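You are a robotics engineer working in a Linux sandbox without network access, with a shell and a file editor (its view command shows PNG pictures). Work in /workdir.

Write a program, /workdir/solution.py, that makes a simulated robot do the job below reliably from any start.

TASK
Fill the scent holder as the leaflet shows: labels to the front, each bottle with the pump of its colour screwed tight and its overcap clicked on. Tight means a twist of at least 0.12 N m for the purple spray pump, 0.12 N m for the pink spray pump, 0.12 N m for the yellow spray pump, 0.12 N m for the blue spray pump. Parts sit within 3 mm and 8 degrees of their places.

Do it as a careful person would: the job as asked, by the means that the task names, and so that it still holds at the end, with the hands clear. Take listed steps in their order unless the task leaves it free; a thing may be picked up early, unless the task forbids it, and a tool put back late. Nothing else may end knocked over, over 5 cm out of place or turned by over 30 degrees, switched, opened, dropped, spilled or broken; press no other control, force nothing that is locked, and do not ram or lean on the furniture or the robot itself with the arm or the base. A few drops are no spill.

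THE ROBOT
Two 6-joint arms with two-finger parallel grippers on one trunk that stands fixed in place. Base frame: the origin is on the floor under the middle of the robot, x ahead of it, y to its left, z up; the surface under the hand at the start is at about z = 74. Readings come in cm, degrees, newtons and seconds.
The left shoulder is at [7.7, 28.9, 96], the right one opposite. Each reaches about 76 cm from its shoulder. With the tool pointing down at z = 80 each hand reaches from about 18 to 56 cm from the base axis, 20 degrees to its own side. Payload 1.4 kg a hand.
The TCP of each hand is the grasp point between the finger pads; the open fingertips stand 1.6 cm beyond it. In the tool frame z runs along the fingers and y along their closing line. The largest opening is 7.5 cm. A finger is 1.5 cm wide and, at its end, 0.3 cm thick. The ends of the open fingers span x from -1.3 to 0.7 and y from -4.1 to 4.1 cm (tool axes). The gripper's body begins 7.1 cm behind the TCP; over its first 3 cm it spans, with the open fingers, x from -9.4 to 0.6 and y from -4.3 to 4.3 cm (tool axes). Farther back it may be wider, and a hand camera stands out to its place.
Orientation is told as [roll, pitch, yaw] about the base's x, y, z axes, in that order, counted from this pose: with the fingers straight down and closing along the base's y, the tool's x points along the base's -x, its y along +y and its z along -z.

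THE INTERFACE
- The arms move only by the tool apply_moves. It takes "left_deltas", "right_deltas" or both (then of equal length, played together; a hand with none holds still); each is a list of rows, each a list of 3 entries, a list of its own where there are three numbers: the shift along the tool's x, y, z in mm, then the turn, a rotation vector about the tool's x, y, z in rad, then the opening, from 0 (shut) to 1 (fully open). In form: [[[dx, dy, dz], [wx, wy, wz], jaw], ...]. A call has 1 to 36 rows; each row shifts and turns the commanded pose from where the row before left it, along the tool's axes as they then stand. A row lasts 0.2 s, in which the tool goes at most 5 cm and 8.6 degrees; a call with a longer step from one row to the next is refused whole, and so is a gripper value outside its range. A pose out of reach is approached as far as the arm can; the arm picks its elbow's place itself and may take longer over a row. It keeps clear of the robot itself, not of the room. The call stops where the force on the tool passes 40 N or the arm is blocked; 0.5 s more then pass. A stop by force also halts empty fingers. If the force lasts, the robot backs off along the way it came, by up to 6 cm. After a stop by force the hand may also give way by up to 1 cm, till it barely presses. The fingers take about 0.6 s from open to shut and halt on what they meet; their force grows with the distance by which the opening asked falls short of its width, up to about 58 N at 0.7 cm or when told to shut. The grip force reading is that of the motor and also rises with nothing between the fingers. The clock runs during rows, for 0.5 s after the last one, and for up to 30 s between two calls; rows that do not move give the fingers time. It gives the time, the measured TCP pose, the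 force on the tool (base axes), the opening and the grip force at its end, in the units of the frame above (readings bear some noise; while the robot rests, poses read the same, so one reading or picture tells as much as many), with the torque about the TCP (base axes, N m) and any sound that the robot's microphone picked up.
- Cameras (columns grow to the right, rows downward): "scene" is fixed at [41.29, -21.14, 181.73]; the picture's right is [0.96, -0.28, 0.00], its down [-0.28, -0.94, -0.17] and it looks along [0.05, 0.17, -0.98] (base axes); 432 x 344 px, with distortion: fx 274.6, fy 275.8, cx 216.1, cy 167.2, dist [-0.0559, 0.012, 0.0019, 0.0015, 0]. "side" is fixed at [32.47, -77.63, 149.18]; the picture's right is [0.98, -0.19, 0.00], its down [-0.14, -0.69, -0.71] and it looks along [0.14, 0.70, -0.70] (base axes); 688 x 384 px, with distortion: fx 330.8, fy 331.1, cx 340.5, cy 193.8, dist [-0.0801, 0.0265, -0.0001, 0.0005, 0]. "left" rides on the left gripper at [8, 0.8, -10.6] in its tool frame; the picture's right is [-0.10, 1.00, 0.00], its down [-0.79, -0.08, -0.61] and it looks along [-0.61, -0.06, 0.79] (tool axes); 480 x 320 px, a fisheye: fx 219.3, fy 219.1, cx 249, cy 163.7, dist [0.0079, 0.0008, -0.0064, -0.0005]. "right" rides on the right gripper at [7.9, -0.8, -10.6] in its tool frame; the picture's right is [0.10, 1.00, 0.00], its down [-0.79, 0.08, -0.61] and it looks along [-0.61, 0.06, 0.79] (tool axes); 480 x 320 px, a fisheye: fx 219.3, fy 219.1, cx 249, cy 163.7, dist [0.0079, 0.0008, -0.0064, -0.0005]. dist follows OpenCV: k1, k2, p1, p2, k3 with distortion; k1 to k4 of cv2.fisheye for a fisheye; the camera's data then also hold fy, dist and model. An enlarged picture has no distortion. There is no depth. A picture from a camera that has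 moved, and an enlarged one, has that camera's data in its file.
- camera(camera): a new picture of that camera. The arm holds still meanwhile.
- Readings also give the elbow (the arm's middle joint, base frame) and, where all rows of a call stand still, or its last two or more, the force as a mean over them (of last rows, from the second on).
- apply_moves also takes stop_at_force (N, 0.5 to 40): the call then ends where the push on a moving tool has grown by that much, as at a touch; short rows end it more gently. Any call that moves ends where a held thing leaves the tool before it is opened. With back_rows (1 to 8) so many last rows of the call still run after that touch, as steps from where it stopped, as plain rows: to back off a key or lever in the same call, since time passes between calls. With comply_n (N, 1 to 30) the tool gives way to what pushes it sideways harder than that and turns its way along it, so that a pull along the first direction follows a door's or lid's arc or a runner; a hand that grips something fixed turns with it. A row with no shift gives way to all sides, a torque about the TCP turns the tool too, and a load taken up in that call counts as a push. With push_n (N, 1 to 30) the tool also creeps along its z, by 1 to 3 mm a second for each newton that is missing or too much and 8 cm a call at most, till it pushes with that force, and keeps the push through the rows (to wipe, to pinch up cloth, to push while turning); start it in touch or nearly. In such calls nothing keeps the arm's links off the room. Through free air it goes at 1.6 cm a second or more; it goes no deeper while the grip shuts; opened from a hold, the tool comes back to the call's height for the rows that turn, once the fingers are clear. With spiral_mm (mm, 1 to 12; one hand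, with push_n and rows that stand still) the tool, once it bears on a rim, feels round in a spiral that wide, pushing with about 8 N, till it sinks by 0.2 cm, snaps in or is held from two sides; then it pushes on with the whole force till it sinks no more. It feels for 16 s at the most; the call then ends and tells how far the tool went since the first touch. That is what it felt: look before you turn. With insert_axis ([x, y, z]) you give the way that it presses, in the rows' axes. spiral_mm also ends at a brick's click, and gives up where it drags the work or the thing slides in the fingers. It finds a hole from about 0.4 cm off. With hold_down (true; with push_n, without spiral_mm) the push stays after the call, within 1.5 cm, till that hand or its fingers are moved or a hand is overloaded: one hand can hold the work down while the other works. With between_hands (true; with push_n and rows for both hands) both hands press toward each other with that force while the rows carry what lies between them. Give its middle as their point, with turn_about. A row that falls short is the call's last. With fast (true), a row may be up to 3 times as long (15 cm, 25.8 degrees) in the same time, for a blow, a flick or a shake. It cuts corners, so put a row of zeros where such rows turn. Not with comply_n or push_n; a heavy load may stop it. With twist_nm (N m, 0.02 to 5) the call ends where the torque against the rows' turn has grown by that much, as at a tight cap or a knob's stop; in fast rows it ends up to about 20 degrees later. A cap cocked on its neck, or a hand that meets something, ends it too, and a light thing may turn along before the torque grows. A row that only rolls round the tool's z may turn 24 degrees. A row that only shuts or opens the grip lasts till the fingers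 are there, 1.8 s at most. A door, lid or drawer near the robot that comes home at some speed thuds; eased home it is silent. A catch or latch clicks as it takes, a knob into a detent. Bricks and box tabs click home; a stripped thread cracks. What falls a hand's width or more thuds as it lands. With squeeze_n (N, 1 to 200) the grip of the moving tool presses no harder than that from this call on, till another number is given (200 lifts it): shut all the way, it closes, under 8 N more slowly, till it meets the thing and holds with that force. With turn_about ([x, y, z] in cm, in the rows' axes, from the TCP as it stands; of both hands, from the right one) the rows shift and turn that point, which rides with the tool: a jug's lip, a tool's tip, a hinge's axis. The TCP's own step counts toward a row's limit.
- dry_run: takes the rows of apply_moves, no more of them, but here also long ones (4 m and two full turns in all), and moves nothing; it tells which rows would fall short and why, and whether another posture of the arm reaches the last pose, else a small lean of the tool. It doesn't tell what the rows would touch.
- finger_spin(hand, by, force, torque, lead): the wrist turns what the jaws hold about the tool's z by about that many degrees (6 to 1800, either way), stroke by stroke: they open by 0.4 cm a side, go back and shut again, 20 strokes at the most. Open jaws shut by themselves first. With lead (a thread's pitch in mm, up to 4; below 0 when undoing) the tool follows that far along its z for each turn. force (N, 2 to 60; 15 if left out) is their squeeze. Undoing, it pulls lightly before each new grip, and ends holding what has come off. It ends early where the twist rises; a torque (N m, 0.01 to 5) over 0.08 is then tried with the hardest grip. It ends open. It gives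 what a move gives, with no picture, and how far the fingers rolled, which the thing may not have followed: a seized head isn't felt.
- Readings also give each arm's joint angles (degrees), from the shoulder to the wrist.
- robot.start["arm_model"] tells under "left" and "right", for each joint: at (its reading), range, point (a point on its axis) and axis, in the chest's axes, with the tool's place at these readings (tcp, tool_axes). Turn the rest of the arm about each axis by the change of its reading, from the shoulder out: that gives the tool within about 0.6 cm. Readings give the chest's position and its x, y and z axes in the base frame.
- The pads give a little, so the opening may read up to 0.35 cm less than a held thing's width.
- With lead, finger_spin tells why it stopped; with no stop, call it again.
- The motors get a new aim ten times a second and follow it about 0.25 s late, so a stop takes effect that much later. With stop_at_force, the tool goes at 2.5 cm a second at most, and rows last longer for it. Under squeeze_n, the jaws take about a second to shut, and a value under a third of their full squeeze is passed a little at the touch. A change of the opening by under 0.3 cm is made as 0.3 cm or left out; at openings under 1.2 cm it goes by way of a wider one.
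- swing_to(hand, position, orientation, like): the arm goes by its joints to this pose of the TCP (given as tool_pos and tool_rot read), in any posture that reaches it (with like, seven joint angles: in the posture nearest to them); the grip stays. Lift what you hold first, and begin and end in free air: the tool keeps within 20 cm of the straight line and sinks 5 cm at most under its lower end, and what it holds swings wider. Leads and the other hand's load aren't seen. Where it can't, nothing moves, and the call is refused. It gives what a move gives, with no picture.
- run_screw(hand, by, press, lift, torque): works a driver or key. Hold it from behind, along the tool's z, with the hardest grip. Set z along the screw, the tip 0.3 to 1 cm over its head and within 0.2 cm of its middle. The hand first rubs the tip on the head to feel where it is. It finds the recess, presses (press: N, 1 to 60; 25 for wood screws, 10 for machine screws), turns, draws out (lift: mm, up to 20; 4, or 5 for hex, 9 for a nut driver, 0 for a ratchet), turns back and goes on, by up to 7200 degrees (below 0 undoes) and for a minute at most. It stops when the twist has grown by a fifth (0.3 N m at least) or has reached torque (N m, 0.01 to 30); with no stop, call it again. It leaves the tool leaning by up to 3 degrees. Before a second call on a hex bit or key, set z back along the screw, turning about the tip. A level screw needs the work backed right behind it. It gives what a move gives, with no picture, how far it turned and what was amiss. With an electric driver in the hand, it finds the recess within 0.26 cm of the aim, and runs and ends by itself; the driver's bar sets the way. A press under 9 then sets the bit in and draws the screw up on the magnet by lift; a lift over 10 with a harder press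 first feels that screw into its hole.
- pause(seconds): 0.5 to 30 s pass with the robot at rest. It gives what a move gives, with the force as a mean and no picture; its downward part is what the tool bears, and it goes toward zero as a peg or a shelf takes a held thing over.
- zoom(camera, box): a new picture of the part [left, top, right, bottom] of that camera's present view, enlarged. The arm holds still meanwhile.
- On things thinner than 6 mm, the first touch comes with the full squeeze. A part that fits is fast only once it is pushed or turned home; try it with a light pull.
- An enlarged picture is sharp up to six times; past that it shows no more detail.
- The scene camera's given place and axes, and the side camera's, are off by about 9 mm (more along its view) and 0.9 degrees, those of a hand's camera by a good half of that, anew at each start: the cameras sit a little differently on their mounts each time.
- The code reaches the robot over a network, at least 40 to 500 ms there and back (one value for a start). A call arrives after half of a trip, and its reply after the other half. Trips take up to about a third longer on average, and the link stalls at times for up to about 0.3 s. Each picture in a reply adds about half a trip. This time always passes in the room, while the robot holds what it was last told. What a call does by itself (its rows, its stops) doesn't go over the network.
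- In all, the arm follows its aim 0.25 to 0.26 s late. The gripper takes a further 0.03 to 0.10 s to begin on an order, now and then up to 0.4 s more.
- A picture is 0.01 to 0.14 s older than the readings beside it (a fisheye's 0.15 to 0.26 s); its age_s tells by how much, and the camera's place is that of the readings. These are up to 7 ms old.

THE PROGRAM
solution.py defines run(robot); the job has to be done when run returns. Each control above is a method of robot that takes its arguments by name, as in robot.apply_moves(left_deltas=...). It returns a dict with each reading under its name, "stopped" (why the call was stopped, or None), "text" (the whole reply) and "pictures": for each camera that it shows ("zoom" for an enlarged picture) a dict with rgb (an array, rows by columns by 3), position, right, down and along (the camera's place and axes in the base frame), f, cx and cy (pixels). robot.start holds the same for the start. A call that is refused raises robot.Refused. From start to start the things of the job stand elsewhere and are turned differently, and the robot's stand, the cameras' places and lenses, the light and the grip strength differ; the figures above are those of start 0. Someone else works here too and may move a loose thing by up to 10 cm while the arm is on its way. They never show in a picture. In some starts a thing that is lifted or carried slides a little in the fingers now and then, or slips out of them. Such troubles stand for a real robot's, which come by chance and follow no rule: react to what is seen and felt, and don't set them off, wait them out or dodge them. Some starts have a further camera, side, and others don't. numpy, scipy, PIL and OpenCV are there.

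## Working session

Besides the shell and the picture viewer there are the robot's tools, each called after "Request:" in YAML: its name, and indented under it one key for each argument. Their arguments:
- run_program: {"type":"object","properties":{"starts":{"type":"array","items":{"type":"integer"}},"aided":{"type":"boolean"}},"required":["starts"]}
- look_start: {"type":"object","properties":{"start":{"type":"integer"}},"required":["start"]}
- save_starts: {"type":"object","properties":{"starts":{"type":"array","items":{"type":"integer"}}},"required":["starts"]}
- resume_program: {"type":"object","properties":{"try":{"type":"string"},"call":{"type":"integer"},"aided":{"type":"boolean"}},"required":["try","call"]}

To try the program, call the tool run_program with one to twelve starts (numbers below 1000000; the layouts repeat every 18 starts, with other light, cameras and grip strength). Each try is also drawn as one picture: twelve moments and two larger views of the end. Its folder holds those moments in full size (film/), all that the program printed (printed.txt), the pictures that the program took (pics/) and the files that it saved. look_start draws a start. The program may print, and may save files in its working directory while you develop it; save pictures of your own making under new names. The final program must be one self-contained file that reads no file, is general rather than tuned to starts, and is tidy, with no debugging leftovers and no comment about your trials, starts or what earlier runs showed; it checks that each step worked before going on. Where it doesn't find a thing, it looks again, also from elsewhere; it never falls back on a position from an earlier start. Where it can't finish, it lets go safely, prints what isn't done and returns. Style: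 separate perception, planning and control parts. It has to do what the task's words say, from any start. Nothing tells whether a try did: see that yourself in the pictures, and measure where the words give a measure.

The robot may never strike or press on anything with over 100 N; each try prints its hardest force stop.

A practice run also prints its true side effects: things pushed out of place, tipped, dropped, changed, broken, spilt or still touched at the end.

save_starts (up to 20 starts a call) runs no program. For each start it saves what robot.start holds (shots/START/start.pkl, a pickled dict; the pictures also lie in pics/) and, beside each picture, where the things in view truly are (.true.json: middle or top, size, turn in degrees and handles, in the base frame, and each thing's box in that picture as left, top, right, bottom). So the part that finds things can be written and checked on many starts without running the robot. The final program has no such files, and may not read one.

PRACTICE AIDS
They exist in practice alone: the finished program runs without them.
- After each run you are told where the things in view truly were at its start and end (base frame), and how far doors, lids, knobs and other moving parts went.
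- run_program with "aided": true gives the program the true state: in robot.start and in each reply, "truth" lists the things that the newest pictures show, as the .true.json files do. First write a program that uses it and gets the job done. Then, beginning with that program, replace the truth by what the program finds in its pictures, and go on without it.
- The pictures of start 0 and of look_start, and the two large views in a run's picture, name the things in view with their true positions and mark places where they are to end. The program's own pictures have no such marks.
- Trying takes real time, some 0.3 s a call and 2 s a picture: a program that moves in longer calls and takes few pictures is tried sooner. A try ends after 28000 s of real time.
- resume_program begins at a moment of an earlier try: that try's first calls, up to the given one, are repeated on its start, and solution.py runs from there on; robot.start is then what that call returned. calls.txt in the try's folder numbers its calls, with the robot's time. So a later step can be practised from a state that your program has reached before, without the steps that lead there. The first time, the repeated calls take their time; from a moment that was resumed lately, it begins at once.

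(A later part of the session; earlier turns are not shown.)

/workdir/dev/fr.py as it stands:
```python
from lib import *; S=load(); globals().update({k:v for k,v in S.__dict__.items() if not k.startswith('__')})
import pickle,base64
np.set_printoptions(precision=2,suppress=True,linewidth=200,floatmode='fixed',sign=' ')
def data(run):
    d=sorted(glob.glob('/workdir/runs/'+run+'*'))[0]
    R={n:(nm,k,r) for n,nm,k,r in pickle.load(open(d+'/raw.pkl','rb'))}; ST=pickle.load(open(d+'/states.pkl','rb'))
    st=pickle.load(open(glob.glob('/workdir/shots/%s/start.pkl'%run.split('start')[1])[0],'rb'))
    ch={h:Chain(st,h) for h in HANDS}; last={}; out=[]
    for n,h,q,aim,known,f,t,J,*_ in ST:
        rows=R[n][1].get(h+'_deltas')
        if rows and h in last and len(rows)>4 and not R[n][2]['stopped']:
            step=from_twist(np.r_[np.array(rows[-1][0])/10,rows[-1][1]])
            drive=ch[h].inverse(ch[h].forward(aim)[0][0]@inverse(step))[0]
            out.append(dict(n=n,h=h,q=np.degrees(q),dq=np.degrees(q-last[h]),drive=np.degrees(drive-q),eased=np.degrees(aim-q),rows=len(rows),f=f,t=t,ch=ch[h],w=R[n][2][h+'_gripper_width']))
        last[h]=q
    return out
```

```bash
cd /workdir/dev && cat src/1_geometry.py
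```

```text
"""Fill the scent holder: the bottles first, then their pumps, then their overcaps.

Lengths are in cm and angles in degrees, except joint angles and twists (radians).
Poses are 4 x 4 matrices in the base frame.

Parts of the file: geometry, perception, planning, control, and the job itself.
"""
import itertools
from collections import namedtuple
from contextlib import suppress
from functools import cached_property, lru_cache

import cv2
import numpy as np
from scipy.ndimage import maximum_filter1d
from scipy.optimize import least_squares
from scipy.spatial import ConvexHull
from scipy.spatial.transform import Rotation

# ======================================================================================
# Geometry
# ======================================================================================

TABLE = 74.0
HANDS = ("left", "right")
COLOURS = ("purple", "pink", "yellow", "blue")
UP = np.array([0.0, 0.0, 1.0])
TOOL_DOWN = np.diag([-1.0, 1.0, -1.0])
FULL_OPENING = 7.5
# In the tool frame: how far along the fingers they grip, and the corner with which they press.
PAD, FINGERTIP = 0.9, np.array([0.5, 0.0, 1.6])

BOTTLE_HALF, BOTTLE_BEVEL, SHOULDER, BOTTLE_HEIGHT, NECK_RADIUS = 2.1, 0.42, 7.78, 9.8, 0.975
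COLLAR_RADIUS, COLLAR_HEIGHT, PUMP_HEIGHT, TUBE_LENGTH = 1.35, 1.57, 3.97, 6.8
PUMP_SEAT, THREAD_START, THREAD_PITCH, FERRULE_HEIGHT = 8.5, 9.1, 0.3, 0.86
CAP_RADIUS, CAP_HEIGHT, CAP_SEAT = 1.235, 3.0, PUMP_SEAT + COLLAR_HEIGHT
# A pump is on its thread, and a cap over the ferrule, if no higher than this above its seat.
ENGAGED = {"pump": 0.84, "cap": 0.55}
HOLDER_HALF, HOLDER_HEIGHT, POCKET_FLOOR = (3.6, 14.6), 2.95, 0.8
POCKETS, POCKET_HALF = (10.8, 3.6, -3.6, -10.8), 2.22
STAND_HALF, STAND_HEIGHT = (11.0, 2.8), 7.4
STAND_SLOTS = (-8.4, -2.8, 2.8, 8.4)


class Setback(Exception):
    """A step did not go as planned; the scene has to be looked at again."""


class Impasse(Setback):
    """As things stand now, there is no plan for a thing."""


# A fit to a picture that shows too little may also fail in its arithmetic.
TROUBLE = (Setback, ValueError, cv2.error)


def ask(robot, control, **arguments):
    try:
        return getattr(robot, control)(**arguments)
    except robot.Refused as refusal:
        raise Setback(f"{control} was refused: {refusal}") from refusal


def pose(rotation=None, position=(0, 0, 0)):
    out = np.eye(4)
    out[:3, 3] = position
    if rotation is not None:
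        out[:3, :3] = rotation
    return out


def shift(x=0.0, y=0.0, z=0.0):
    return pose(None, (x, y, z))


def inverse(T):
    return pose(T[:3, :3].T, -T[:3, :3].T @ T[:3, 3])


def apply(T, points):
    return np.asarray(points, float) @ T[:3, :3].T + T[:3, 3]


def turn(axes, *angles):
    """A pose that only turns, about the named moving axes."""
    return pose(Rotation.from_euler(axes, angles if len(axes) > 1 else angles[0],
                                    degrees=True).as_matrix())


def from_twist(x):
    return pose(Rotation.from_rotvec(x[3:]).as_matrix(), x[:3])


def to_twist(T):
    return np.r_[T[:3, 3], Rotation.from_matrix(T[:3, :3]).as_rotvec()]


def adjoint(T):
    """Carries a twist given in the frame T over into T's parent frame."""
    rotation = T[:3, :3]
    return np.block([[rotation, np.cross(T[:3, 3], rotation.T).T], [np.zeros((3, 3)), rotation]])


def yaw_of(T):
    return np.degrees(np.arctan2(T[1, 0], T[0, 0]))


def heading_of(tool):
    return np.degrees(np.arctan2(-tool[0, 1], tool[1, 1]))


def lean_of(T):
    return np.degrees(np.arccos(np.clip(T[2, 2], -1, 1)))


def is_lying(T):
    return abs(T[2, 2]) < 0.8


def levelled(T):
    """The pose turned about its own z so that its y is level."""
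    return T @ turn("Z", wrap(np.degrees(np.arctan2(T[2, 1], T[2, 0])), 180))


def wrap(angle, period=360.0):
    return (angle + period / 2) % period - period / 2


def distance(A, B):
    return np.linalg.norm(A[:3, 3] - B[:3, 3])


def standing(x, y, yaw=0.0, z=TABLE):
    return shift(x, y, z) @ turn("Z", yaw)


def tool_pose(position, heading, lean):
    """The tool with a level closing line, its fingers leaning toward `heading`."""
    return shift(*position) @ turn("ZY", heading, -lean) @ pose(TOOL_DOWN)


class Solid:
    """A convex piece of a thing. With `facing` it is a flat mark seen from one side."""

    def __init__(self, points, paint, facing=None):
        self.points = np.asarray(points, float)
        self.paint = paint
        self.facing = None if facing is None else np.array(facing, float)
        self.middle = self.points.mean(0)
        self.radius = np.linalg.norm(self.points - self.middle, axis=1).max()

    @cached_property
    def planes(self):
        if len(self.points) <= 12:
            return np.unique(ConvexHull(self.points).equations.round(4), axis=0)
        normals = np.vstack([lathe((1, 0), steps=16), UP, -UP])
        return np.c_[normals, -(self.points @ normals.T).max(0)]

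    def gap(self, points):
        """How far these points lie outside the solid, at the least."""
        return (points @ self.planes[:, :3].T + self.planes[:, 3]).max(-1)

    def entry(self, eye, points, margin=0.0):
        """How far along each sight line (1 at its point) the solid begins; inf if missed."""
        start = self.planes[:, :3] @ eye + self.planes[:, 3] - margin
        slope = (points - eye) @ self.planes[:, :3].T
        t = -start / np.where(slope == 0, 1e-12, slope)
        near = np.where(slope < 0, t, -np.inf).max(1)
        far = np.where(slope >= 0, t, np.inf).min(1)
        return np.where((near < far) & (far > 0), near, np.inf)


def lathe(*profile, steps=32):
    a = np.arange(steps) * 2 * np.pi / steps
    return np.vstack([np.c_[r * np.cos(a), r * np.sin(a), np.full(steps, z)] for r, z in profile])


def rounded_square(half_x, half_y, radius, z):
    a = np.linspace(0, np.pi / 2, 4)
    return np.vstack([np.c_[sx * (half_x - radius + radius * np.cos(a)),
                            sy * (half_y - radius + radius * np.sin(a)), np.full(4, z)]
                      for sx in (-1, 1) for sy in (-1, 1)])


def corners(xs, ys, zs):
    return np.array(list(itertools.product(xs, ys, zs)), float)


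@lru_cache(None)
def bottle_shape(colour, label=False):
    r = 0.5
    body = [rounded_square(*[BOTTLE_HALF - r + r * np.sin(a)] * 2, r * np.sin(a) + 1e-3, z)
            for a in np.linspace(0, np.pi / 2, 4)
            for z in (r - r * np.cos(a), SHOULDER - r + r * np.cos(a))]
    shape = [Solid(np.vstack(body), colour),
             Solid(lathe((NECK_RADIUS, SHOULDER), (NECK_RADIUS, BOTTLE_HEIGHT)), colour),
             Solid(lathe((0.68, BOTTLE_HEIGHT)), "hole", UP)]
    if label:
        shape.append(Solid(corners((-1.605, 1.605), [-BOTTLE_HALF - 0.02], (2.98, 6.8)), "white",
                           (0, -1, 0)))
    return tuple(shape)


@lru_cache(None)
def pump_shape(colour, tube=False):
    shape = [Solid(lathe((COLLAR_RADIUS, 0), (COLLAR_RADIUS, COLLAR_HEIGHT - 0.1),
                         (COLLAR_RADIUS - 0.1, COLLAR_HEIGHT)), colour),
             Solid(lathe((0.92, COLLAR_HEIGHT), (0.92, 2.33), steps=16), None),
             Solid(lathe((0.7, 2.78), (0.7, PUMP_HEIGHT - 0.08), (0.62, PUMP_HEIGHT)), "any")]
    if tube:
        shape += [Solid(lathe((0.55, 0), (0.55, -0.6), (0.3, -1.5), steps=16), None),
                  Solid(lathe((0.2, 0), (0.2, -TUBE_LENGTH), steps=16), "any")]
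    return tuple(shape)


@lru_cache(None)
def cap_shape(colour):
    top = (CAP_RADIUS - 0.105, CAP_HEIGHT)
    return (Solid(lathe((CAP_RADIUS, 0), (CAP_RADIUS, CAP_HEIGHT - 0.1), top), colour),
            Solid(lathe(top), "any", UP), Solid(lathe((CAP_RADIUS - 0.25, 0)), "hole", -UP))


@lru_cache(None)
def holder_shape(plates=()):
    shape = [Solid(np.vstack([rounded_square(*np.subtract(HOLDER_HALF, inset), 0.42, z)
                              for inset, z in ((0.07, 0), (0, 0.15), (0, HOLDER_HEIGHT))]), "wood")]
    opening = corners(*[(-POCKET_HALF, POCKET_HALF)] * 2, [HOLDER_HEIGHT])
    shape += [Solid(opening + [0, y, 0], "hole", UP) for y in POCKETS]
    shape += [Solid(corners([-HOLDER_HALF[0]], (y - 2.9, y + 2.9), (0.475, 2.48)), colour,
                    (-1, 0, 0)) for y, colour in zip(POCKETS, plates)]
    return tuple(shape)


@lru_cache(None)
def stand_shape():
    return (Solid(np.vstack([rounded_square(*STAND_HALF, 0.25, z) for z in (0, STAND_HEIGHT)]),
                  "wood"),)


@lru_cache(None)
def leaflet_shape():
    board = np.vstack([corners([0], (-21, 21), [0]), corners([14.8], (-21, 21), [26.4])])
    return (Solid(np.vstack([board, board + [0.3, 0, 0]]), "print"),
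            Solid(np.vstack([board + [0.5, 0, 0], corners([19.3], (-21, 21), [0])]), None))


def lying(radius, length, dip=0):
    """On its side, with its upper end `dip` degrees lower than the other."""
    lift = radius * np.cos(np.radians(dip)) + length / 2 * np.sin(np.radians(dip))
    return shift(z=lift) @ turn("Y", 90 + dip) @ shift(z=-length / 2)


# The ways in which each kind may rest on a level top, with the yaws that look different.
RESTS = {"bottle": [(np.eye(4), range(0, 90, 18)), (lying(BOTTLE_HALF, SHOULDER), range(0, 360, 15))],
         "pump": [(lying(COLLAR_RADIUS, COLLAR_HEIGHT, dip), range(0, 360, 15)) for dip in (15, 0)],
         "cap": [(np.eye(4), [0]), (lying(CAP_RADIUS, CAP_HEIGHT), range(0, 360, 20)),
                 (shift(z=CAP_HEIGHT) @ turn("Y", 180), [0])]}


def raised(shape, height):
    return tuple(Solid(solid.points + height * UP, solid.paint, solid.facing) for solid in shape)


def squeezed(shape, direction, ratio):
    """The shape as it gives way between the fingers."""
    squeeze = np.eye(3) - (1 - ratio) * np.outer(direction, direction)
    return tuple(Solid(solid.points @ squeeze, solid.paint, solid.facing) for solid in shape)


# Sections of one finger in the tool frame: z, x from and to, y from and to beyond the pad.
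FINGER = ((1.6, -0.57, 0.6, 0.01, 0.31), (-0.55, -2.3, 0.6, 0.03, 0.62),
          (-4.0, -5.6, 0.6, 0.29, 1.97), (-5.6, -8.0, 0.6, 0.3, 2.7))


@lru_cache(64)
def finger_shape(opening, sections=len(FINGER)):
    shape = []
    for side in (1, -1):
        cuts = [corners((x0, x1), side * (opening / 2 + np.array([y0, y1])), [z])
                for z, x0, x1, y0, y1 in FINGER[:sections]]
        shape += [Solid(np.vstack(pair), "dark") for pair in zip(cuts, cuts[1:])]
    return tuple(shape)


class Chain:
    """The joints of one arm as the motors read them."""

    MOVING = [0, 1, 3, 4, 5, 6]

    def __init__(self, start, hand):
        model = start["arm_model"][hand]
        chest = pose(np.array(start["chest axes"]).T, start["chest position"])
        self.at = np.radians(np.array(model["at"])[self.MOVING])
        self.limits = np.radians(np.array(model["range"])[self.MOVING]).T
        axes = np.array(model["axis"])[self.MOVING] @ chest[:3, :3].T
        self.axes = axes / np.linalg.norm(axes, axis=1, keepdims=True)
        self.points = apply(chest, np.array(model["point"])[self.MOVING])
        tool = chest @ pose(np.array(model["tool_axes"]).T, model["tcp"])
        self.tool = pose(Rotation.from_matrix(tool[:3, :3]).as_matrix(), tool[:3, 3])
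        along = (self.points[4] - self.points[5]) @ self.axes[5]
        self.wrist = self.points[5] + along * self.axes[5]
        self.upper, self.fore = self.in_plane(np.diff(self.points[1:4], axis=0))
        self.links = np.linalg.norm([self.upper, self.fore], axis=1)
        self.straight = self.at[2] - self.angle(2, self.upper, self.fore)

    def in_plane(self, vectors):
        return vectors - np.multiply.outer(vectors @ self.axes[1], self.axes[1])

    def spare_reach(self, q):
        """How much farther the arm could stretch from each row of joint angles."""
        return self.links.sum() * (1 - np.cos((q[:, 2] - self.straight) / 2))

    def spin(self, joint, angles):
        return Rotation.from_rotvec(np.outer(angles, self.axes[joint])).as_matrix()

    def forward(self, q):
        """Tool poses, joint points and joint axes for rows of joint angles."""
        q = np.atleast_2d(q)
        frame = np.tile(np.eye(4), (len(q), 1, 1))
        points, axes = [], []
        for j, point in enumerate(self.points):
            points.append(frame[:, :3, :3] @ point + frame[:, :3, 3])
            axes.append(frame[:, :3, :3] @ self.axes[j])
            step = np.tile(np.eye(4), (len(q), 1, 1))
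            step[:, :3, :3] = self.spin(j, q[:, j] - self.at[j])
            step[:, :3, 3] = point - step[:, :3, :3] @ point
            frame = frame @ step
        return frame @ self.tool, np.stack(points, 1), np.stack(axes, 1)

    def jacobian(self, q, point):
        """Speed of `point` (cm) and of the tool's turning for each joint."""
        _, points, axes = self.forward(q)
        return np.vstack([np.cross(axes[0], point - points[0]).T, axes[0].T])

    def angle(self, joint, start, end):
        axis = self.axes[joint]
        return np.arctan2(np.cross(start, end) @ axis,
                          (start * end).sum(-1) - (start @ axis) * (end @ axis))

    def inverse(self, poses):
        """Joint angles with the elbow up for rows of poses; nan where out of reach."""
        poses = np.reshape(poses, (-1, 4, 4))
        p, across = self.points, self.axes[1]
        motion = poses @ inverse(self.tool)
        wrist = motion[:, :3, :3] @ self.wrist + motion[:, :3, 3]
        base = self.angle(0, self.wrist - p[0], wrist - p[0])
        undo = self.spin(0, -base)
        wrist = p[0] + np.einsum("nij,nj->ni", undo, wrist - p[0])
        rest = undo @ motion[:, :3, :3]
        roll_axis = rest @ self.axes[5]
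        sense = np.sign(np.cross(self.axes[4], self.axes[5]) @ across)
        swing = sense * (np.arcsin(np.clip(roll_axis @ across, -1, 1))
                         - np.arcsin(self.axes[5] @ across))
        pitch = self.angle(1, self.spin(4, swing) @ self.axes[5], roll_axis)
        rest = self.spin(4, -swing) @ self.spin(1, -pitch) @ rest
        roll = self.angle(5, across, rest @ across)
        goal = self.in_plane(wrist - self.spin(1, pitch) @ (self.wrist - p[3]) - p[1])
        cosine = ((goal ** 2).sum(1) - self.links @ self.links) / (2 * self.links.prod())
        elbow = np.arccos(np.clip(cosine, -1, 1)) + self.straight - self.at[2]
        shoulder = self.angle(1, self.upper + self.spin(2, elbow) @ self.fore, goal)
        q = self.at + np.c_[base, shoulder, elbow, pitch - shoulder - elbow, swing, roll]
        middle = self.limits.mean(0)
        q = middle + wrap(q - middle, 2 * np.pi)
        q[np.abs(cosine) > 1] = np.nan
        return q


class ArmModel:
    """Where hand and camera truly are: the chain, with joint offsets, sag and camera mount."""

    SPREAD = np.r_[np.radians([1, 1.5, 1.5, 3, 3, 3]), np.radians([0.8, 0.8, 0.8]), [0.4] * 3,
                   [0.5] * 3, np.radians([0.5] * 3)]

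    def __init__(self, start, hand):
        self.chain = Chain(start, hand)
        self.errors = np.zeros(len(self.SPREAD))
        self.given_mount = inverse(read_pose(start, hand)) @ camera_pose(start["pictures"][hand])

    def true_joints(self, q):
        tool, points, _ = self.chain.forward(q)
        lever = np.linalg.norm(tool[:, None, :2, 3] - points[:, 1:4, :2], axis=2)
        true = np.atleast_2d(q) + self.errors[:6]
        true[:, 1:4] += self.errors[6:9] * (lever - [45, 28, 12]) / 25
        return true

    def tools(self, q):
        return shift(*self.errors[9:12]) @ self.chain.forward(self.true_joints(q))[0]

    def tool(self, q):
        return self.tools(q)[0]

    @property
    def mount(self):
        return self.given_mount @ from_twist(self.errors[12:])

    def joints(self, poses):
        """Motor angles that truly bring the tool to these poses; nan where out of reach."""
        true = self.chain.inverse(shift(*-self.errors[9:12]) @ poses)
        q = np.nan_to_num(true)
        for _ in range(3):
            q = q - (self.true_joints(q) - np.nan_to_num(true))
        return np.where(np.isnan(true), np.nan, q)


def read_pose(reading, hand):
    rotation = Rotation.from_euler("xyz", reading[hand + "_tool_rot"], degrees=True).as_matrix()
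    return pose(rotation @ TOOL_DOWN, reading[hand + "_tool_pos"])


def camera_pose(data):
    axes = np.array([data["right"], data["down"], data["along"]], float).T
    return pose(Rotation.from_matrix(axes).as_matrix(), data["position"])
```

```bash
cd /workdir/dev && cat src/2_perception.py | sed -n 330,670p
```

```text
            if depths.min() > 1 and (solid.facing is None or solid.paint == paint):
                layers.append((0.0 if solid.paint == paint else float(depths.max()), points))
    for depth, points in sorted(layers, key=lambda layer: -layer[0]):
        cv2.fillConvexPoly(out, cv2.convexHull(np.int32(picture.pixels(points))), depth)
    return out


def coverage(picture, shape, poses, others=()):
    """For each pose: how well the shape's paint fills its outline and ends there."""
    solid = shape[0]
    middles = poses[:, :3, :3] @ solid.middle + poses[:, :3, 3]
    depths = picture.local(middles)[:, 2]
    scores = np.zeros(len(poses))
    if not (depths > 3).any():
        return scores
    depth = np.median(depths[depths > 3])
    marks = min(3.4, 0.75 * solid.radius) * picture.focal / depth
    band = np.clip(0.1 * solid.radius, 0.3, 1.2) * picture.focal / depth
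    mask = picture.mask(solid.paint)
    unmarked = cv2.morphologyEx(mask, cv2.MORPH_CLOSE, np.ones([int(min(marks, 240)) | 1] * 2))
    near_paint = picture.read(cv2.blur(unmarked, (15, 15)), picture.pixels(middles)) > 0.1
    chosen = np.nonzero(near_paint & (depths > 3))[0]
    chosen = chosen[~hidden(picture.eye, middles[chosen], others, -0.5)]
    limit = screen(picture, solid.paint, others)

    # Poses that are turned alike and lie close together share one outline.
    keys = np.c_[poses[chosen, :3, :2].reshape(-1, 6) * 30, middles[chosen] * 6 / depth].round()
    groups = np.unique(keys, axis=0, return_inverse=True)[1].ravel()
    for group in np.unique(groups):
        members = chosen[groups == group]
        typical = Body(shape, poses[members[len(members) // 2]])
        edges = [edge for edge in visible_edges(picture, typical, (), max(1.5 * band, 3), -400)
                 if edge.paint == solid.paint]
        if not edges:
            continue
        normals = band * np.vstack([edge.normals for edge in edges])
        points = np.vstack([edge.points for edge in edges])
        rim = picture.pixels(points @ poses[members, :3, :3].transpose(0, 2, 1)
                             + poses[members, None, :3, 3])

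        def mean(image, pixels):
            shown = picture.holds(pixels) & (picture.read(limit, pixels) > depths[members, None])
            return (picture.read(image, pixels) * shown).sum(1) / (shown.sum(1) + 1e-6), shown.mean(1)

        filled, shown = np.mean([mean(unmarked, rim - k * normals) for k in (0.5, 1, 2)], 0)
        spilled = np.mean([mean(mask, rim + k * normals)[0] for k in (0.4, 1)], 0)
        scores[members] = (filled - spilled) * ramp(shown - 0.35, 0.4)
    return scores


def search(picture, shape, poses, spread, others=(), tries=5):
    """The best fit that begins at one of these poses; its score is 0 if there is none."""
    scores = coverage(picture, shape, poses, others)
    middles = poses[:, :3, :3] @ shape[0].middle + poses[:, :3, 3]
    reach = np.clip(0.1 * shape[0].radius, 0.4, 1.5)
    best = Fit(None, 0.0, None, None)
    for _ in range(tries):
        if best.score > 0.85 or scores.max(initial=0) < max(0.15, best.score - 0.15):
            break
        k = scores.argmax()
        found = fit(picture, Body(shape, poses[k]), spread, others, reach)
        best = max(best, found._replace(score=found.score ** 0.6 * scores[k] ** 0.4),
                   key=lambda result: result.score)
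        alike = np.einsum("nij,ij->n", poses[:, :3, :3], poses[k, :3, :3]) > 2.93
        scores[alike & (np.linalg.norm(middles - middles[k], axis=1) < 1.2 * reach)] = 0
    return best


def rummage(picture, shape, poses, spread, others):
    """Like `search`, but the thing may also lean on something."""
    best = first = search(picture, shape, poses, spread, others, tries=8)
    if 0 < first.score < 0.72:
        middle = shift(*apply(first.pose, shape[0].middle))
        for tilt in ((0, 0), (20, 0), (-20, 0), (0, 20), (0, -20)):
            start = middle @ turn("XY", *tilt) @ inverse(middle) @ first.pose
            found = fit(picture, Body(shape, start), (1.5, 1.5, 1.5, 15, 15, 15), others, 1.0)
            best = found if found.score - 0.1 > best.score else best
    return best


def fit_held(picture, body, tool, others, leeway):
    """Fits a held body. It is taken to have slid or turned only where that fits much better."""
    pad = tool @ shift(z=PAD)
    frame = shift(*pad[:3, 3]) @ turn("Z", heading_of(tool))
    best = fit(picture, body, (0.13, 0.12, 0.4, 1, 1.5, 1), others, frame=frame)
    if best.score < 0.75:
        steps = np.linspace(-leeway, leeway, 21)
        offsets = corners(steps, [0], steps) @ pad[:3, :3].T
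        turned = [pad @ turn("Y", pitch) @ inverse(pad) @ body.pose
                  for pitch in np.arange(-16 * leeway, 16 * leeway + 1, 8)]
        poses = np.repeat(turned, len(offsets), 0)
        poses[:, :3, 3] += np.tile(offsets, (len(turned), 1))
        slid = search(picture, body.shape, poses, (0.3, 0.3, 0.4, 3, 3, 3), others, tries=8)
        if slid.score > 0:
            slid = fit(picture, Body(body.shape, slid.pose), (0.3, 0.15, 0.3, 1, 4, 1), others,
                       frame=pad)
            best = slid if slid.score > best.score + 0.12 else best
    return best


def grid(xs, ys, yaws=(0,), rest=np.eye(4)):
    """Poses on the table: a thing resting in this way at every place and yaw."""
    turned = np.array([standing(0, 0, yaw) @ rest for yaw in yaws])
    places = corners(xs, ys, [0])
    poses = np.repeat(turned, len(places), 0)
    poses[:, :3, 3] += np.tile(places, (len(turned), 1))
    return poses


def around(T, leeway, yaws=(0,), heights=(0,)):
    """Poses near T, also turned about the vertical."""
    steps = np.linspace(-leeway, leeway, 19)
    offsets = corners(steps, steps, heights)
    poses = np.repeat([pose(turn("Z", yaw)[:3, :3] @ T[:3, :3], T[:3, 3]) for yaw in yaws],
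                      len(offsets), 0)
    poses[:, :3, 3] += np.tile(offsets, (len(yaws), 1))
    return poses


def paint_share(picture, points, paint, others):
    """How much these points show the paint, and the share of them that is in sight."""
    pixels = picture.pixels(points)
    shown = picture.holds(pixels) & ~hidden(picture.eye, points, others)
    share = picture.read(picture.mask(paint), pixels[shown]).mean() if shown.any() else 0.0
    return share, shown.mean()


def label_evidence(picture, T, others):
    """For the bottle's four faces, the label's first: above 0 speaks for lines of print there."""
    evidence = np.zeros(4)
    for k in range(4):
        face = T @ turn("Z", 90 * k) @ shift(y=-BOTTLE_HALF)
        toward = picture.eye - apply(face, (0, 0, 4.5))
        facing = -face[:3, 1] @ toward / np.linalg.norm(toward)
        points = apply(face, corners(np.linspace(-1, 1, 15), [0], np.linspace(2.9, 6.3, 35)))
        rows = np.array([picture.pixels(points + step * face[:3, 2]) for step in (-0.3, 0, 0.3)])
        shown = picture.holds(rows).all(0) & ~hidden(picture.eye, points, others, 0.4)
        if facing > 0.25 and shown.mean() > 0.35:
            below, at, above = picture.read(picture.rgb, rows[:, shown]).sum(2)
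            detail = np.percentile(abs(below + above - 2 * at) / (below + above + 2 * at + 0.1), 60)
            evidence[k] = ramp(facing - 0.3, 0.2) * (10 * ramp(detail - 0.03, 0.03) - 5)
    return evidence


def read_plates(picture, holder, others):
    """How much each name plate of the holder shows each colour."""
    shares = np.zeros((len(POCKETS), len(COLOURS)))
    for row, y in zip(shares, POCKETS):
        plate = corners([-HOLDER_HALF[0] - 0.2], y + np.linspace(-2.6, 2.6, 14), (0.6, 1.4, 2.2))
        row[:] = [np.prod(paint_share(picture, apply(holder, plate), colour, others))
                  for colour in COLOURS]
    return shares


class Calibration:
    """Finds the errors of arms and cameras, and the holder's pose, from sightings of both."""

    FIXED_SPREAD = np.r_[0.7, 0.7, 1.2, np.radians([0.7] * 3)]
    ARM_NOISE = np.diag(np.r_[[0.05] * 3, np.radians([0.1] * 3)] ** 2)

    def __init__(self, start):
        self.models = {hand: ArmModel(start, hand) for hand in HANDS}
        self.given = {name: camera_pose(data) for name, data in start["pictures"].items()
                      if name not in HANDS}
        self.errors = {name: np.zeros(6) for name in self.given}
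        self.holder = None
        self.sightings = []

    def camera(self, name, joints=None):
        if name in HANDS:
            return self.models[name].tool(joints) @ self.models[name].mount
        return self.given[name] @ from_twist(self.errors[name])

    def add(self, name, picture, found, of_holder=True):
        """Notes a fit of the holder, or else of the camera's own fingers."""
        back = inverse(picture.camera)
        frame = back @ found.frame
        noise = adjoint(inverse(frame)) @ self.ARM_NOISE @ adjoint(inverse(frame)).T
        spread = 4 * np.linalg.inv(found.information + 1e-3 * np.eye(6))
        weight = np.linalg.cholesky(np.linalg.inv(spread + noise * of_holder)).T
        self.sightings.append(
            Sighting(name, picture.joints, of_holder, back @ found.pose, frame, weight))

    def sighting_cameras(self):
        cameras = {name: itertools.repeat(self.camera(name)) for name in self.given}
        for hand, model in self.models.items():
            joints = [sight.joints for sight in self.sightings if sight.camera == hand]
            cameras[hand] = iter(model.tools(joints) @ model.mount if joints else ())
        return [next(cameras[sight.camera]) for sight in self.sightings]

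    def solve(self):
        first = np.r_[self.holder[:2, 3], yaw_of(self.holder)]
        parts = [self.models[hand].errors for hand in HANDS] + list(self.errors.values())
        spreads = np.hstack([ArmModel.SPREAD] * 2 + [self.FIXED_SPREAD] * len(self.errors))
        ends = np.cumsum([len(part) for part in parts])

        def misses(x):
            for part, values in zip(parts, np.split(x[3:] * spreads, ends)):
                part[:] = values
            self.holder = standing(*x[:3])
            out = [x[3:]]
            for sight, camera in zip(self.sightings, self.sighting_cameras()):
                expected = (inverse(camera) @ self.holder if sight.of_holder
                            else inverse(self.models[sight.camera].mount))
                miss = sight.weight @ to_twist(
                    inverse(sight.frame) @ expected @ inverse(sight.seen) @ sight.frame)
                out.append(miss / (1 + miss @ miss / 25) ** 0.25)
            return np.hstack(out)

        start = np.r_[first, np.hstack(parts) / spreads]
        misses(least_squares(misses, start, max_nfev=8, xtol=1e-4).x)


class Thing:
    """A thing on the table. Its pose is None as long as it is not found."""

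    def __init__(self, kind, colour=None):
        self.kind, self.colour = kind, colour
        self.pose = None
        self.placed = self.done = False
        self.troubles = []
        self.plates = ()
        self.label_odds = np.zeros(4)

    def __str__(self):
        return f"{self.colour} {self.kind}" if self.colour else self.kind

    def shape_at(self, T):
        if self.kind == "bottle":
            return bottle_shape(self.colour, self.label_known)
        if self.kind == "pump":
            return pump_shape(self.colour, tube=bool(is_lying(T)))
        if self.kind == "cap":
            return cap_shape(self.colour)
        if self.kind == "holder":
            return holder_shape(self.plates)
        return leaflet_shape() if self.kind == "leaflet" else stand_shape()

    @property
    def shape(self):
        return self.shape_at(self.pose)

    @property
    def middle(self):
        return apply(self.pose, self.shape[0].middle)

    @property
    def label_known(self):
        return bool(self.label_odds[0] - self.label_odds[1:].max() > 3)

    def note_label(self, picture, others):
        """Weighs what the picture shows, and turns the pose to the likeliest label face."""
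        odds = self.label_odds + label_evidence(picture, self.pose, others)
        best = int(odds.argmax())
        self.label_odds = np.roll(np.clip(odds, -8, 8), -best)
        self.pose = self.pose @ turn("Z", 90 * best)


class Scene:
    """All things of the job, and where each belongs."""

    ON_TABLE = (2, 2, 0.1, 0.3, 0.3, 15)
    NEAR_BY = (2, 2, 0.4, 0.7, 0.7, 15)
    ASKEW = (2, 2, 0.4, 4, 4, 15)
    FOUND = 0.25

    def __init__(self):
        self.holder, self.leaflet, self.stand = Thing("holder"), Thing("leaflet"), Thing("stand")
        self.bottles, self.pumps, self.caps = (
            {colour: Thing(kind, colour) for colour in COLOURS} for kind in ("bottle", "pump", "cap"))
        self.things = [self.holder, self.leaflet, self.stand, *self.bottles.values(),
                       *self.pumps.values(), *self.caps.values()]

    def bodies(self, *but):
        return [Body(thing.shape, thing.pose) for thing in self.things
                if thing.pose is not None and thing not in but]

    def parts(self, colour):
        return [self.bottles[colour], self.pumps[colour], self.caps[colour]]

    @staticmethod
    def seat_height(thing):
        """How high the thing ends above the floor of its pocket."""
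        return {"bottle": 0.0, "pump": PUMP_SEAT, "cap": CAP_SEAT}[thing.kind]

    def goal(self, thing):
        y = POCKETS[self.holder.plates.index(thing.colour)]
        return self.holder.pose @ shift(0, y, POCKET_FLOOR + self.seat_height(thing)) @ turn("Z", -90)

    def possible_poses(self, thing, upset=False, xs=None, ys=None):
        """The poses in which the thing may be found, one set for each way of resting."""
        if thing is self.holder:
            return [grid(np.arange(34, 64.0), np.arange(-22, 22.0), np.arange(-16, 17, 4))]
        if thing is self.leaflet:
            return [grid(np.arange(52, 86, 1.5), np.arange(-36, 36, 2), np.arange(-40, 41, 5))]
        if xs is None:
            step = {"stand": 1.0, "bottle": 0.7}.get(thing.kind, 0.5)
            xs, ys = np.arange(22, 82, step), np.arange(-64, 64, step)
        if thing is self.stand:
            return [grid(xs, ys, np.arange(0, 180, 8))]
        in_order = {"bottle": 1, "pump": 0, "cap": 1}[thing.kind]
        sets = [grid(xs, ys, yaws, rest) for rest, yaws in RESTS[thing.kind][:3 if upset else in_order]]
        if thing.kind == "pump" and self.stand.pose is not None:
            sets.insert(0, self.stand.pose @ grid(np.arange(-10.4, 10.5, 0.4), (-0.4, 0, 0.4),
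                                                  rest=shift(z=STAND_HEIGHT - TABLE)))
        return sets

    def seek(self, picture, thing, sets, hands=(), method=search, spread=ON_TABLE):
        """The best fit from these sets of poses; the earlier ones are the likelier."""
        best = Fit(None, 0.0, None, None)
        for poses in sets:
            upright_pump = thing.kind == "pump" and not is_lying(poses[0])
            others = [*self.bodies(thing, self.stand if upright_pump else None), *hands]
            found = method(picture, thing.shape_at(poses[0]), poses, spread, others)
            best = found if found.score > 1.05 * best.score else best
        return best

    def survey(self, picture, hands=(), upset=False):
        """Searches the picture for all things that are not found yet."""
        for thing in self.missing():
            found = self.seek(picture, thing, self.possible_poses(thing, upset), hands)
            if found.score > self.FOUND:
                thing.pose = found.pose

    def review(self, picture, things, hands=(), upset=False):
        """Takes note of those loose things that the picture clearly shows somewhere else."""
        steps = np.arange(-11, 11.1, 0.55)
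        for thing in things:
            before = thing.middle
            sets = self.possible_poses(thing, upset, before[0] + steps, before[1] + steps)
            found = self.seek(picture, thing, sets, hands)
            if found.score > 0.6:
                moved = apply(found.pose, thing.shape[0].middle) - before
                if np.linalg.norm(moved[:2]) > 2.5:
                    thing.pose, thing.label_odds = found.pose, np.zeros(4)

    def loose(self):
        return [thing for thing in self.things[2:] if thing.pose is not None and not thing.placed]

    def missing(self):
        return [thing for thing in self.things if thing.pose is None]
```

```bash
cd /workdir/dev && cat dbg.py x20.py; cat lg.sh; cat tr.py; ./lg.sh 040_start15 695 755 2>/dev/null | cut -c1-220 | head -90
```

```text
import pickle, io, time, os, base64, zlib, traceback
LOGF=open('log.txt','w',buffering=1); NC=[0]; NP=[0]; RAW=[]; CLK=[0]; T0=time.time()
def say(*a):
    LOGF.write('[%d %.0fs] '%(NC[0],CLK[0])+' '.join(np.array2string(x,precision=2,suppress_small=True,max_line_width=200) if isinstance(x,np.ndarray) else ('%.2f'%x if isinstance(x,float) else str(x)) for x in a)+'\n')
def pz(T): return 'xyz %s yaw %.1f lean %.1f'%(T[:3,3].round(2),yaw_of(T),lean_of(T))
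def tz(T): return 'xyz %s head %.0f lean %.0f'%(T[:3,3].round(1),np.degrees(np.arctan2(-T[0,1],T[1,1])),180-lean_of(T))
class Spy:
    def __init__(s,r): s.r=r; s.start=r.start; s.Refused=r.Refused; s.last=None
    def __getattr__(s,n):
        f=getattr(s.r,n)
        def g(**k):
            r=f(**k); NC[0]+=1; CLK[0]=r.get('clock',CLK[0]); s.last=r
            if r.get('stopped'): say('STOP',r['stopped'])
            for l in r['text'].split('\n'):
                if any(w in l.lower() for w in ('sound','click','thud','crack','heard','short','slid','left the')): say('TEXT',l[:300])
            RAW.append((NC[0],n,k,{a:b for a,b in r.items() if a!='pictures'}))
            return r
        return g
def shot(picture,bodies=(),others=(),tag=''):
    im=np.clip(picture.rgb[...,::-1]*230,0,255).astype(np.uint8).copy()
    for b in bodies:
        for e in visible_edges(picture,b,[o for o in others if o is not b]):
            off,q=find_edge(picture,e,3)
            for x,f,s in zip(e.pixels,off,q):
                ok=s>.3 and abs(f)<1.8
                cv2.circle(im,tuple(int(round(v)) for v in x),1,(0,255,0) if ok else (0,0,255),-1)
    if picture.joints is not None: im=im[::-1,::-1].copy()
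    cv2.putText(im,'%d %s'%(NC[0],tag),(3,14),0,0.5,(0,255,255),1); NP[0]+=1
    cv2.imwrite('o%04d_%03d.jpg'%(NC[0],NP[0]),im)
DEPTH=[0]
def _wrap_fit(f,name):
    def g(picture,*a,**k):
        DEPTH[0]+=1
        try: r=f(picture,*a,**k)
        finally: DEPTH[0]-=1
        if DEPTH[0]==0:
            keep_case(name,picture,a,k,r)
            shape=a[0].shape if name=='fit' else a[0]; others=a[2 if name=='fit' else 3] if len(a)>(2 if name=='fit' else 3) else k.get('others',())
            if shape[0].paint!='dark' and picture.rgb.shape[0]<700:
                shot(picture,[Body(shape,r.pose)] if r.pose is not None else [],others,'%s %s %.2f'%(name,shape[0].paint,r.score))
            if shape[0].paint!='dark': say('   ',name,shape[0].paint,float(r.score),pz(r.pose) if r.pose is not None else None)
        return r
    return g
fit=_wrap_fit(fit,'fit'); track=_wrap_fit(track,'fit'); search=_wrap_fit(search,'search')
_ha=height_on_axis
def height_on_axis(picture,shape,base,heights,others):
    DEPTH[0]+=1; r=_ha(picture,shape,base,heights,others); DEPTH[0]-=1; say('    axis fit ',float(r[0]),float(r[1])); shot(picture,[Body(shape,base@shift(z=r[0]))],others,'axis %.2f %.2f'%r); return r
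_settle=Arm.settle
def _s(self,goal,*a,**k):
    n=NC[0]; p=a[0] if a else k.get('point',(0,0,PAD)); m=self.miss(goal,p); _settle(self,goal,*a,**k); r=np.linalg.norm(self.miss(goal,p)[:3]*[1,1,a[3] if len(a)>3 else k.get('height',1)]); say('    settle',m[:3],'->',self.miss(goal,p)[:3],float(r),'in',NC[0]-n)
Arm.settle=_s
_lu=Arm.line_up; PL=[0]
def _l(self,goal,p,*a,**k):
    n=NC[0]; m=self.miss(goal,p); r=_lu(self,goal,p,*a,**k); PL[0]+=1; say('    line_up',m[:3],'->',self.miss(goal,p)[:3],'in',NC[0]-n)
Arm.line_up=_l
def _mk(name):
    f=getattr(Arm,name)
    def g(self,goal,p,*a,**k):
        n=NC[0]; r=f(self,goal,p,*a,**k); say('   ','hoist' if len(a)>1 and a[1]==-1 else name,float(r),self.miss(goal,p)[:3],self.force,'in',NC[0]-n); return r
    setattr(Arm,name,g)
_mk('plunge'); _mk('sink')
_tw=Arm.twist.fget
Arm.twist=property(lambda self:(say('    twist %.3f head %.0f'%(_tw(self),heading_of(self.tool)),self.force),_tw(self))[1])
_sc=Job.sight_stack
Job.sight_stack=lambda self,arm,*p:(lambda r:(say('  stack',float(r[1]),pz(r[0])),r)[1])(_sc(self,arm,*p))
_fd=Job.feed
def _f(self,arm,sight,depth,*a,**k):
    n=PL[0]; r=_fd(self,arm,sight,depth,*a,**k)
    say('FED',self.held,float(depth),'tries',PL[0]-n,r); return r
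Job.feed=_f
_st=Planner.stroke
Planner.stroke=lambda self,*a:(lambda r:(say(r),r)[1])(_st(self,*a))
_pr=Arm.press
def _p(self,point,forces,done,*a):
    s=self.tool; return _pr(self,point,forces,lambda:(say('    press',self.force,self.miss(s,point)[:3],self.sounds),done())[1],*a)
Arm.press=_p
STATES=[]
_send=Arm.send
def _sd(self,aims,**k):
    r=_send(self,aims,**k); STATES.append((NC[0],self.hand,self.q,self.aim.copy(),self.aim_known,self.force,np.array(self.reading[self.hand+'_ft_torque']),self.chain.jacobian(self.q,self.chain.forward(self.q)[0][0,:3,3]))); return r
Arm.send=_sd
def _trace(cls,names):
    for n in names:
        def mk(f,n):
            def g(self,*a,**k):
                say(n,*[tz(x) if isinstance(x,np.ndarray) and x.shape==(4,4) else getattr(x,'hand',x) for x in a if not isinstance(x,(list,Picture))]); return f(self,*a,**k)
            return g
        if hasattr(cls,n): setattr(cls,n,mk(getattr(cls,n),n))
_trace(Job,'calibrate inspect pick release go seat check_seat set_down put_away insert screw cover click recover find spot withdraw let_go'.split())
_si=Setback.__init__
def _sb(self,*a):
    _si(self,*a); say('SETBACK',*a,[f.name for f in traceback.extract_stack()[:-1] if len(f.name)>3 and f.name not in ('main','<module>')][-4:])
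Setback.__init__=_sb
_fh=fit_held
def fit_held(picture,body,tool,others,leeway):
    DEPTH[0]+=1
    try: r=_fh(picture,body,tool,others,leeway)
    finally: DEPTH[0]-=1
    keep_case('held',picture,(body,tool,others,leeway),{},r); shot(picture,[Body(body.shape,r.pose)],others,'held %.2f'%r.score)
    d=to_twist(inverse(inverse(tool)@body.pose)@inverse(tool)@r.pose)
    say('    held',leeway,float(r.score),d[:3],np.degrees(d[3:]),pz(r.pose)); return r
_tf=Planner.transfer
def _t(self,thing,*a):
    r=_tf(self,thing,*a); say('PLAN',thing,pz(thing.pose),r.hand,tz(thing.pose@r.grasp),'final' if r.final else pz(r.goal)); return r
Planner.transfer=_t
_rv=Scene.review
def _r(self,picture,things,*a,**k):
    old=[t.pose for t in things]; DEPTH[0]+=1
    try: _rv(self,picture,things,*a,**k)
    finally: DEPTH[0]-=1
    for t,o in zip(things,old):
        if t.pose is not o: say('MOVED',t,pz(o),'->',pz(t.pose)); shot(picture,[Body(t.shape,t.pose)],(),'moved')
Scene.review=_r
_sv=Scene.survey
def _v(self,picture,*a,**k):
    m=self.missing(); _sv(self,picture,*a,**k); say('SURVEY',[str(t) for t in m if t.pose is not None],'missing',[str(t) for t in self.missing()])
Scene.survey=_v
_in=Job.install
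def _i(self,thing):
    say('INSTALL',thing); _in(self,thing); say('DONE' if thing.done else 'FAILED',thing,thing.troubles[-1:]); checkpoint(self,thing.colour+thing.kind)
Job.install=_i
_rc=Job.recover
def _rr(self,thing):
    say('TROUBLE',thing,thing.troubles[-1:]); checkpoint(self,'rec'); return _rc(self,thing)
Job.recover=_rr
_pp=Job.prepare
def _ppp(self):
    _pp(self)
    for t in self.scene.things: say(t,pz(t.pose) if t.pose is not None else None)
    checkpoint(self,'cal')
Job.prepare=_ppp
class _P(pickle.Pickler):
    def persistent_id(s,o):
        if isinstance(o,Spy): return 'robot'
        if isinstance(o,type) and globals().get(o.__name__) is o and o.__module__==Job.__module__: return o.__name__
CASES=[]; NZ=[0]
_zoom=Cameras.zoom
def _z(self,name,low,high):
    p=_zoom(self,name,low,high); p.src=(NZ[0],name,self.gains[name]); NZ[0]+=1; return p
Cameras.zoom=_z
def _key(b): return b
def keep_case(name,picture,a,k,r):
    if hasattr(picture,'src'):
        b=io.BytesIO(); _P(b).dump(dict(n=NC[0],name=name,src=picture.src,focal=picture.focal,centre=picture.centre,camera=picture.camera,joints=picture.joints,a=a,k=k,r=r)); CASES.append(zlib.compress(b.getvalue()))
def checkpoint(job,tag):
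    b=io.BytesIO(); job.cameras.lenses={n:{**{k:v for k,v in d.items()},'rgb':np.zeros(d['rgb'].shape,np.uint8)} for n,d in job.cameras.lenses.items()}
    _P(b).dump(job); open('ck_%04d_%s.b64'%(NC[0],tag),'w').write(base64.b64encode(zlib.compress(b.getvalue())).decode()); say('CHECKPOINT',tag)
def restore(robot,text,n):
    class U(pickle.Unpickler):
        def persistent_load(s,p): return robot if p=='robot' else globals()[p]
    NC[0]=n; return U(io.BytesIO(zlib.decompress(base64.b64decode(text)))).load()
def guarded(main):
    def run(robot):
        try: main(Spy(robot))
        except Exception as e: say('EXC',[(f.name,f.lineno) for f in traceback.extract_tb(e.__traceback__) if len(f.name)>3],repr(e)); print(repr(e)[:150])
        say('END real %.0f s'%(time.time()-T0)); pickle.dump(RAW,open('raw.pkl','wb')); pickle.dump(STATES,open('states.pkl','wb')); pickle.dump((NZ[0],CASES),open('cases.pkl','wb'))
    return run
# practice only: let things fall in transit, to exercise the recovery
_go=Job.go; DROPS={}; RNG=[None]
def _g(self,arm,goal):
    if RNG[0] is None:
        RNG[0]=np.random.default_rng(int(abs(self.cameras.robot.start['left_tool_pos'][0])*1000)+SEED)
        for kind,n in COUNTS:
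            for c in RNG[0].permutation(COLOURS)[:n]: DROPS[kind,str(c)]=RNG[0].uniform(0.1,0.9)
    key=self.held and (self.held.kind,self.held.colour)
    if key in DROPS and arm is self.busy:
        f=DROPS.pop(key); way=self.planner.route(arm.hand,arm.tool,goal,self.spheres(arm),[self.held])
        arm.follow(way[:max(1,int(f*len(way)))]); say('DROP',self.held,pz(arm.tool@self.in_hand))
        arm.set_jaw(arm.width+0.8); arm.set_jaw(0); raise Setback('test drop')
    return _go(self,arm,goal)
Job.go=_g
SEED=0; COUNTS=(('bottle',0),('pump',1),('cap',2))
run=guarded(run)
#!/bin/bash
# lg.sh run from to : log lines between call numbers (v as 4th argument: with fits)
cd $(ls -d /workdir/runs/$1* | head -1); awk -v a=$2 -v b=$3 '/^\[/{n=substr($1,2)+0} n>=a&&n<=b' log.txt | if [ "$4" = v ]; then cat; else grep -v " fit \| search "; fi | sed 's/\[ */[/g; s/  */ /g' | cut -c1-150
import sys
from fr import *
run,a,b=sys.argv[1],int(sys.argv[2]),int(sys.argv[3]); z=float(sys.argv[4]) if len(sys.argv)>4 else 2.5
d0=sorted(glob.glob('/workdir/runs/'+run+'*'))[0]; ST=pickle.load(open(d0+'/states.pkl','rb')); D={d['n']:d for d in data(run)}
ch={d['h']:d['ch'] for d in D.values()}; last={}; pt=None
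f=lambda v,p=1:'['+' '.join('%.*f'%(p,x) for x in v)+']'
for n,h,q,aim,known,F,t,J,*_ in ST:
    T=ch[h].forward(q)[0][0]
    if a<=n<=b:
        if pt is None: pt=apply(inverse(T),apply(T,(0,0,PAD))-[0,0,z]); print('q',f(np.degrees(q),0))
        print(n,h[0],'p',f(apply(T,pt),2),'dq',f(np.degrees(q-last.get(h,q))),'drive',f(D[n]['drive']) if n in D else '','F',f(F,0))
    last[h]=q
[697 1368s] plunge -0.24 [0.3 0.07 0.24] [-3.8 -1.7 -0.3] in 5
[702 1376s] sink 0.01 [-0.1 -0.1 -0.01] [6.1 1.8 1.6] in 5
[702 1376s] FED yellow pump 0.70 tries 1 [0. 0.]
[703 1376s] held 1 0.97 [0.01 -0.03 0.09] [-0.51 0.09 0.03] xyz [46.99 -14.62 88.37] yaw 104.2 lean 0.5
[704 1376s] stack 0.00 xyz [46.91 -14.75 74.88] yaw -90.7 lean 0.1
[709 1385s] sink -0.01 [-0.19 -0.23 0.01] [-0.8 0.1 1.5] in 5
[710 1385s] held 1 0.95 [0.01 -0.04 0.06] [-0.12 0.16 -0.01] xyz [47.13 -14.54 85.93] yaw 104.2 lean 0.8
[711 1385s] stack 0.00 xyz [46.86 -14.75 74.74] yaw -90.6 lean 0.1
[715 1393s] settle [-0.08 -0.17 -0.9 ] -> [0.23 -0.01 -0.03] 0.23 in 4
[716 1393s] held 1 0.92 [0.01 0.03 0.07] [-0.52 0.12 0. ] xyz [46.74 -14.75 85.05] yaw 104.1 lean 0.1
[717 1393s] stack 0.00 xyz [47.06 -14.62 75.51] yaw -90.9 lean 0.3
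[720 1398s] hoist -0.41 [0.31 0.2 -0.41] [3.7 1.7 -3.5] in 3
[729 1412s] line_up [0.48 0.19 0.23] -> [-0.21 -0.14 -0.77] in 12
[737 1423s] plunge 1.10 [-0.22 -0.08 -1.1 ] [-7.3 -4.5 6.3] in 8
[738 1425s] hoist -0.23 [-0.32 -0.07 -0.23] [4. 1.3 -2.4] in 1
[743 1434s] settle [-0.03 0.04 -0.03] -> [0.03 0.04 0.2 ] 0.13 in 4
[744 1434s] held 1 0.89 [0.01 -0.04 0.09] [0.79 0.33 0. ] xyz [47.38 -14.52 85.61] yaw 104.2 lean 1.6
[745 1434s] stack 0.00 xyz [47.09 -14.56 76.5 ] yaw -90.2 lean 0.8
[747 1439s] plunge 0.02 [-0.16 -0.04 -0.02] [-5.3 -2.1 3. ] in 2
[747 1439s] FED yellow pump 0.90 tries 1 [0.28 0.1 ]
[747 1439s] release right
[750 1444s] screw yellow pump
[750 1444s] Stroke(hand='right', lean=15, first=np.int64(125), last=np.int64(-85))
[750 1444s] go right xyz [47.1 -15. 91.5] head 125 lean 15
[752 1451s] SETBACK the yellow pump is not in its place ['screw', 'sight', '<lambda>', 'sight_stack']
[752 1451s] TROUBLE yellow pump ['the yellow pump is not in its place']
[752 1451s] CHECKPOINT rec
[752 1451s] recover yellow pump
[753 1454s] withdraw right
[754 1456s] find yellow pump
[754 1456s] go right xyz [19. -50. 97.] head -58 lean 0
```

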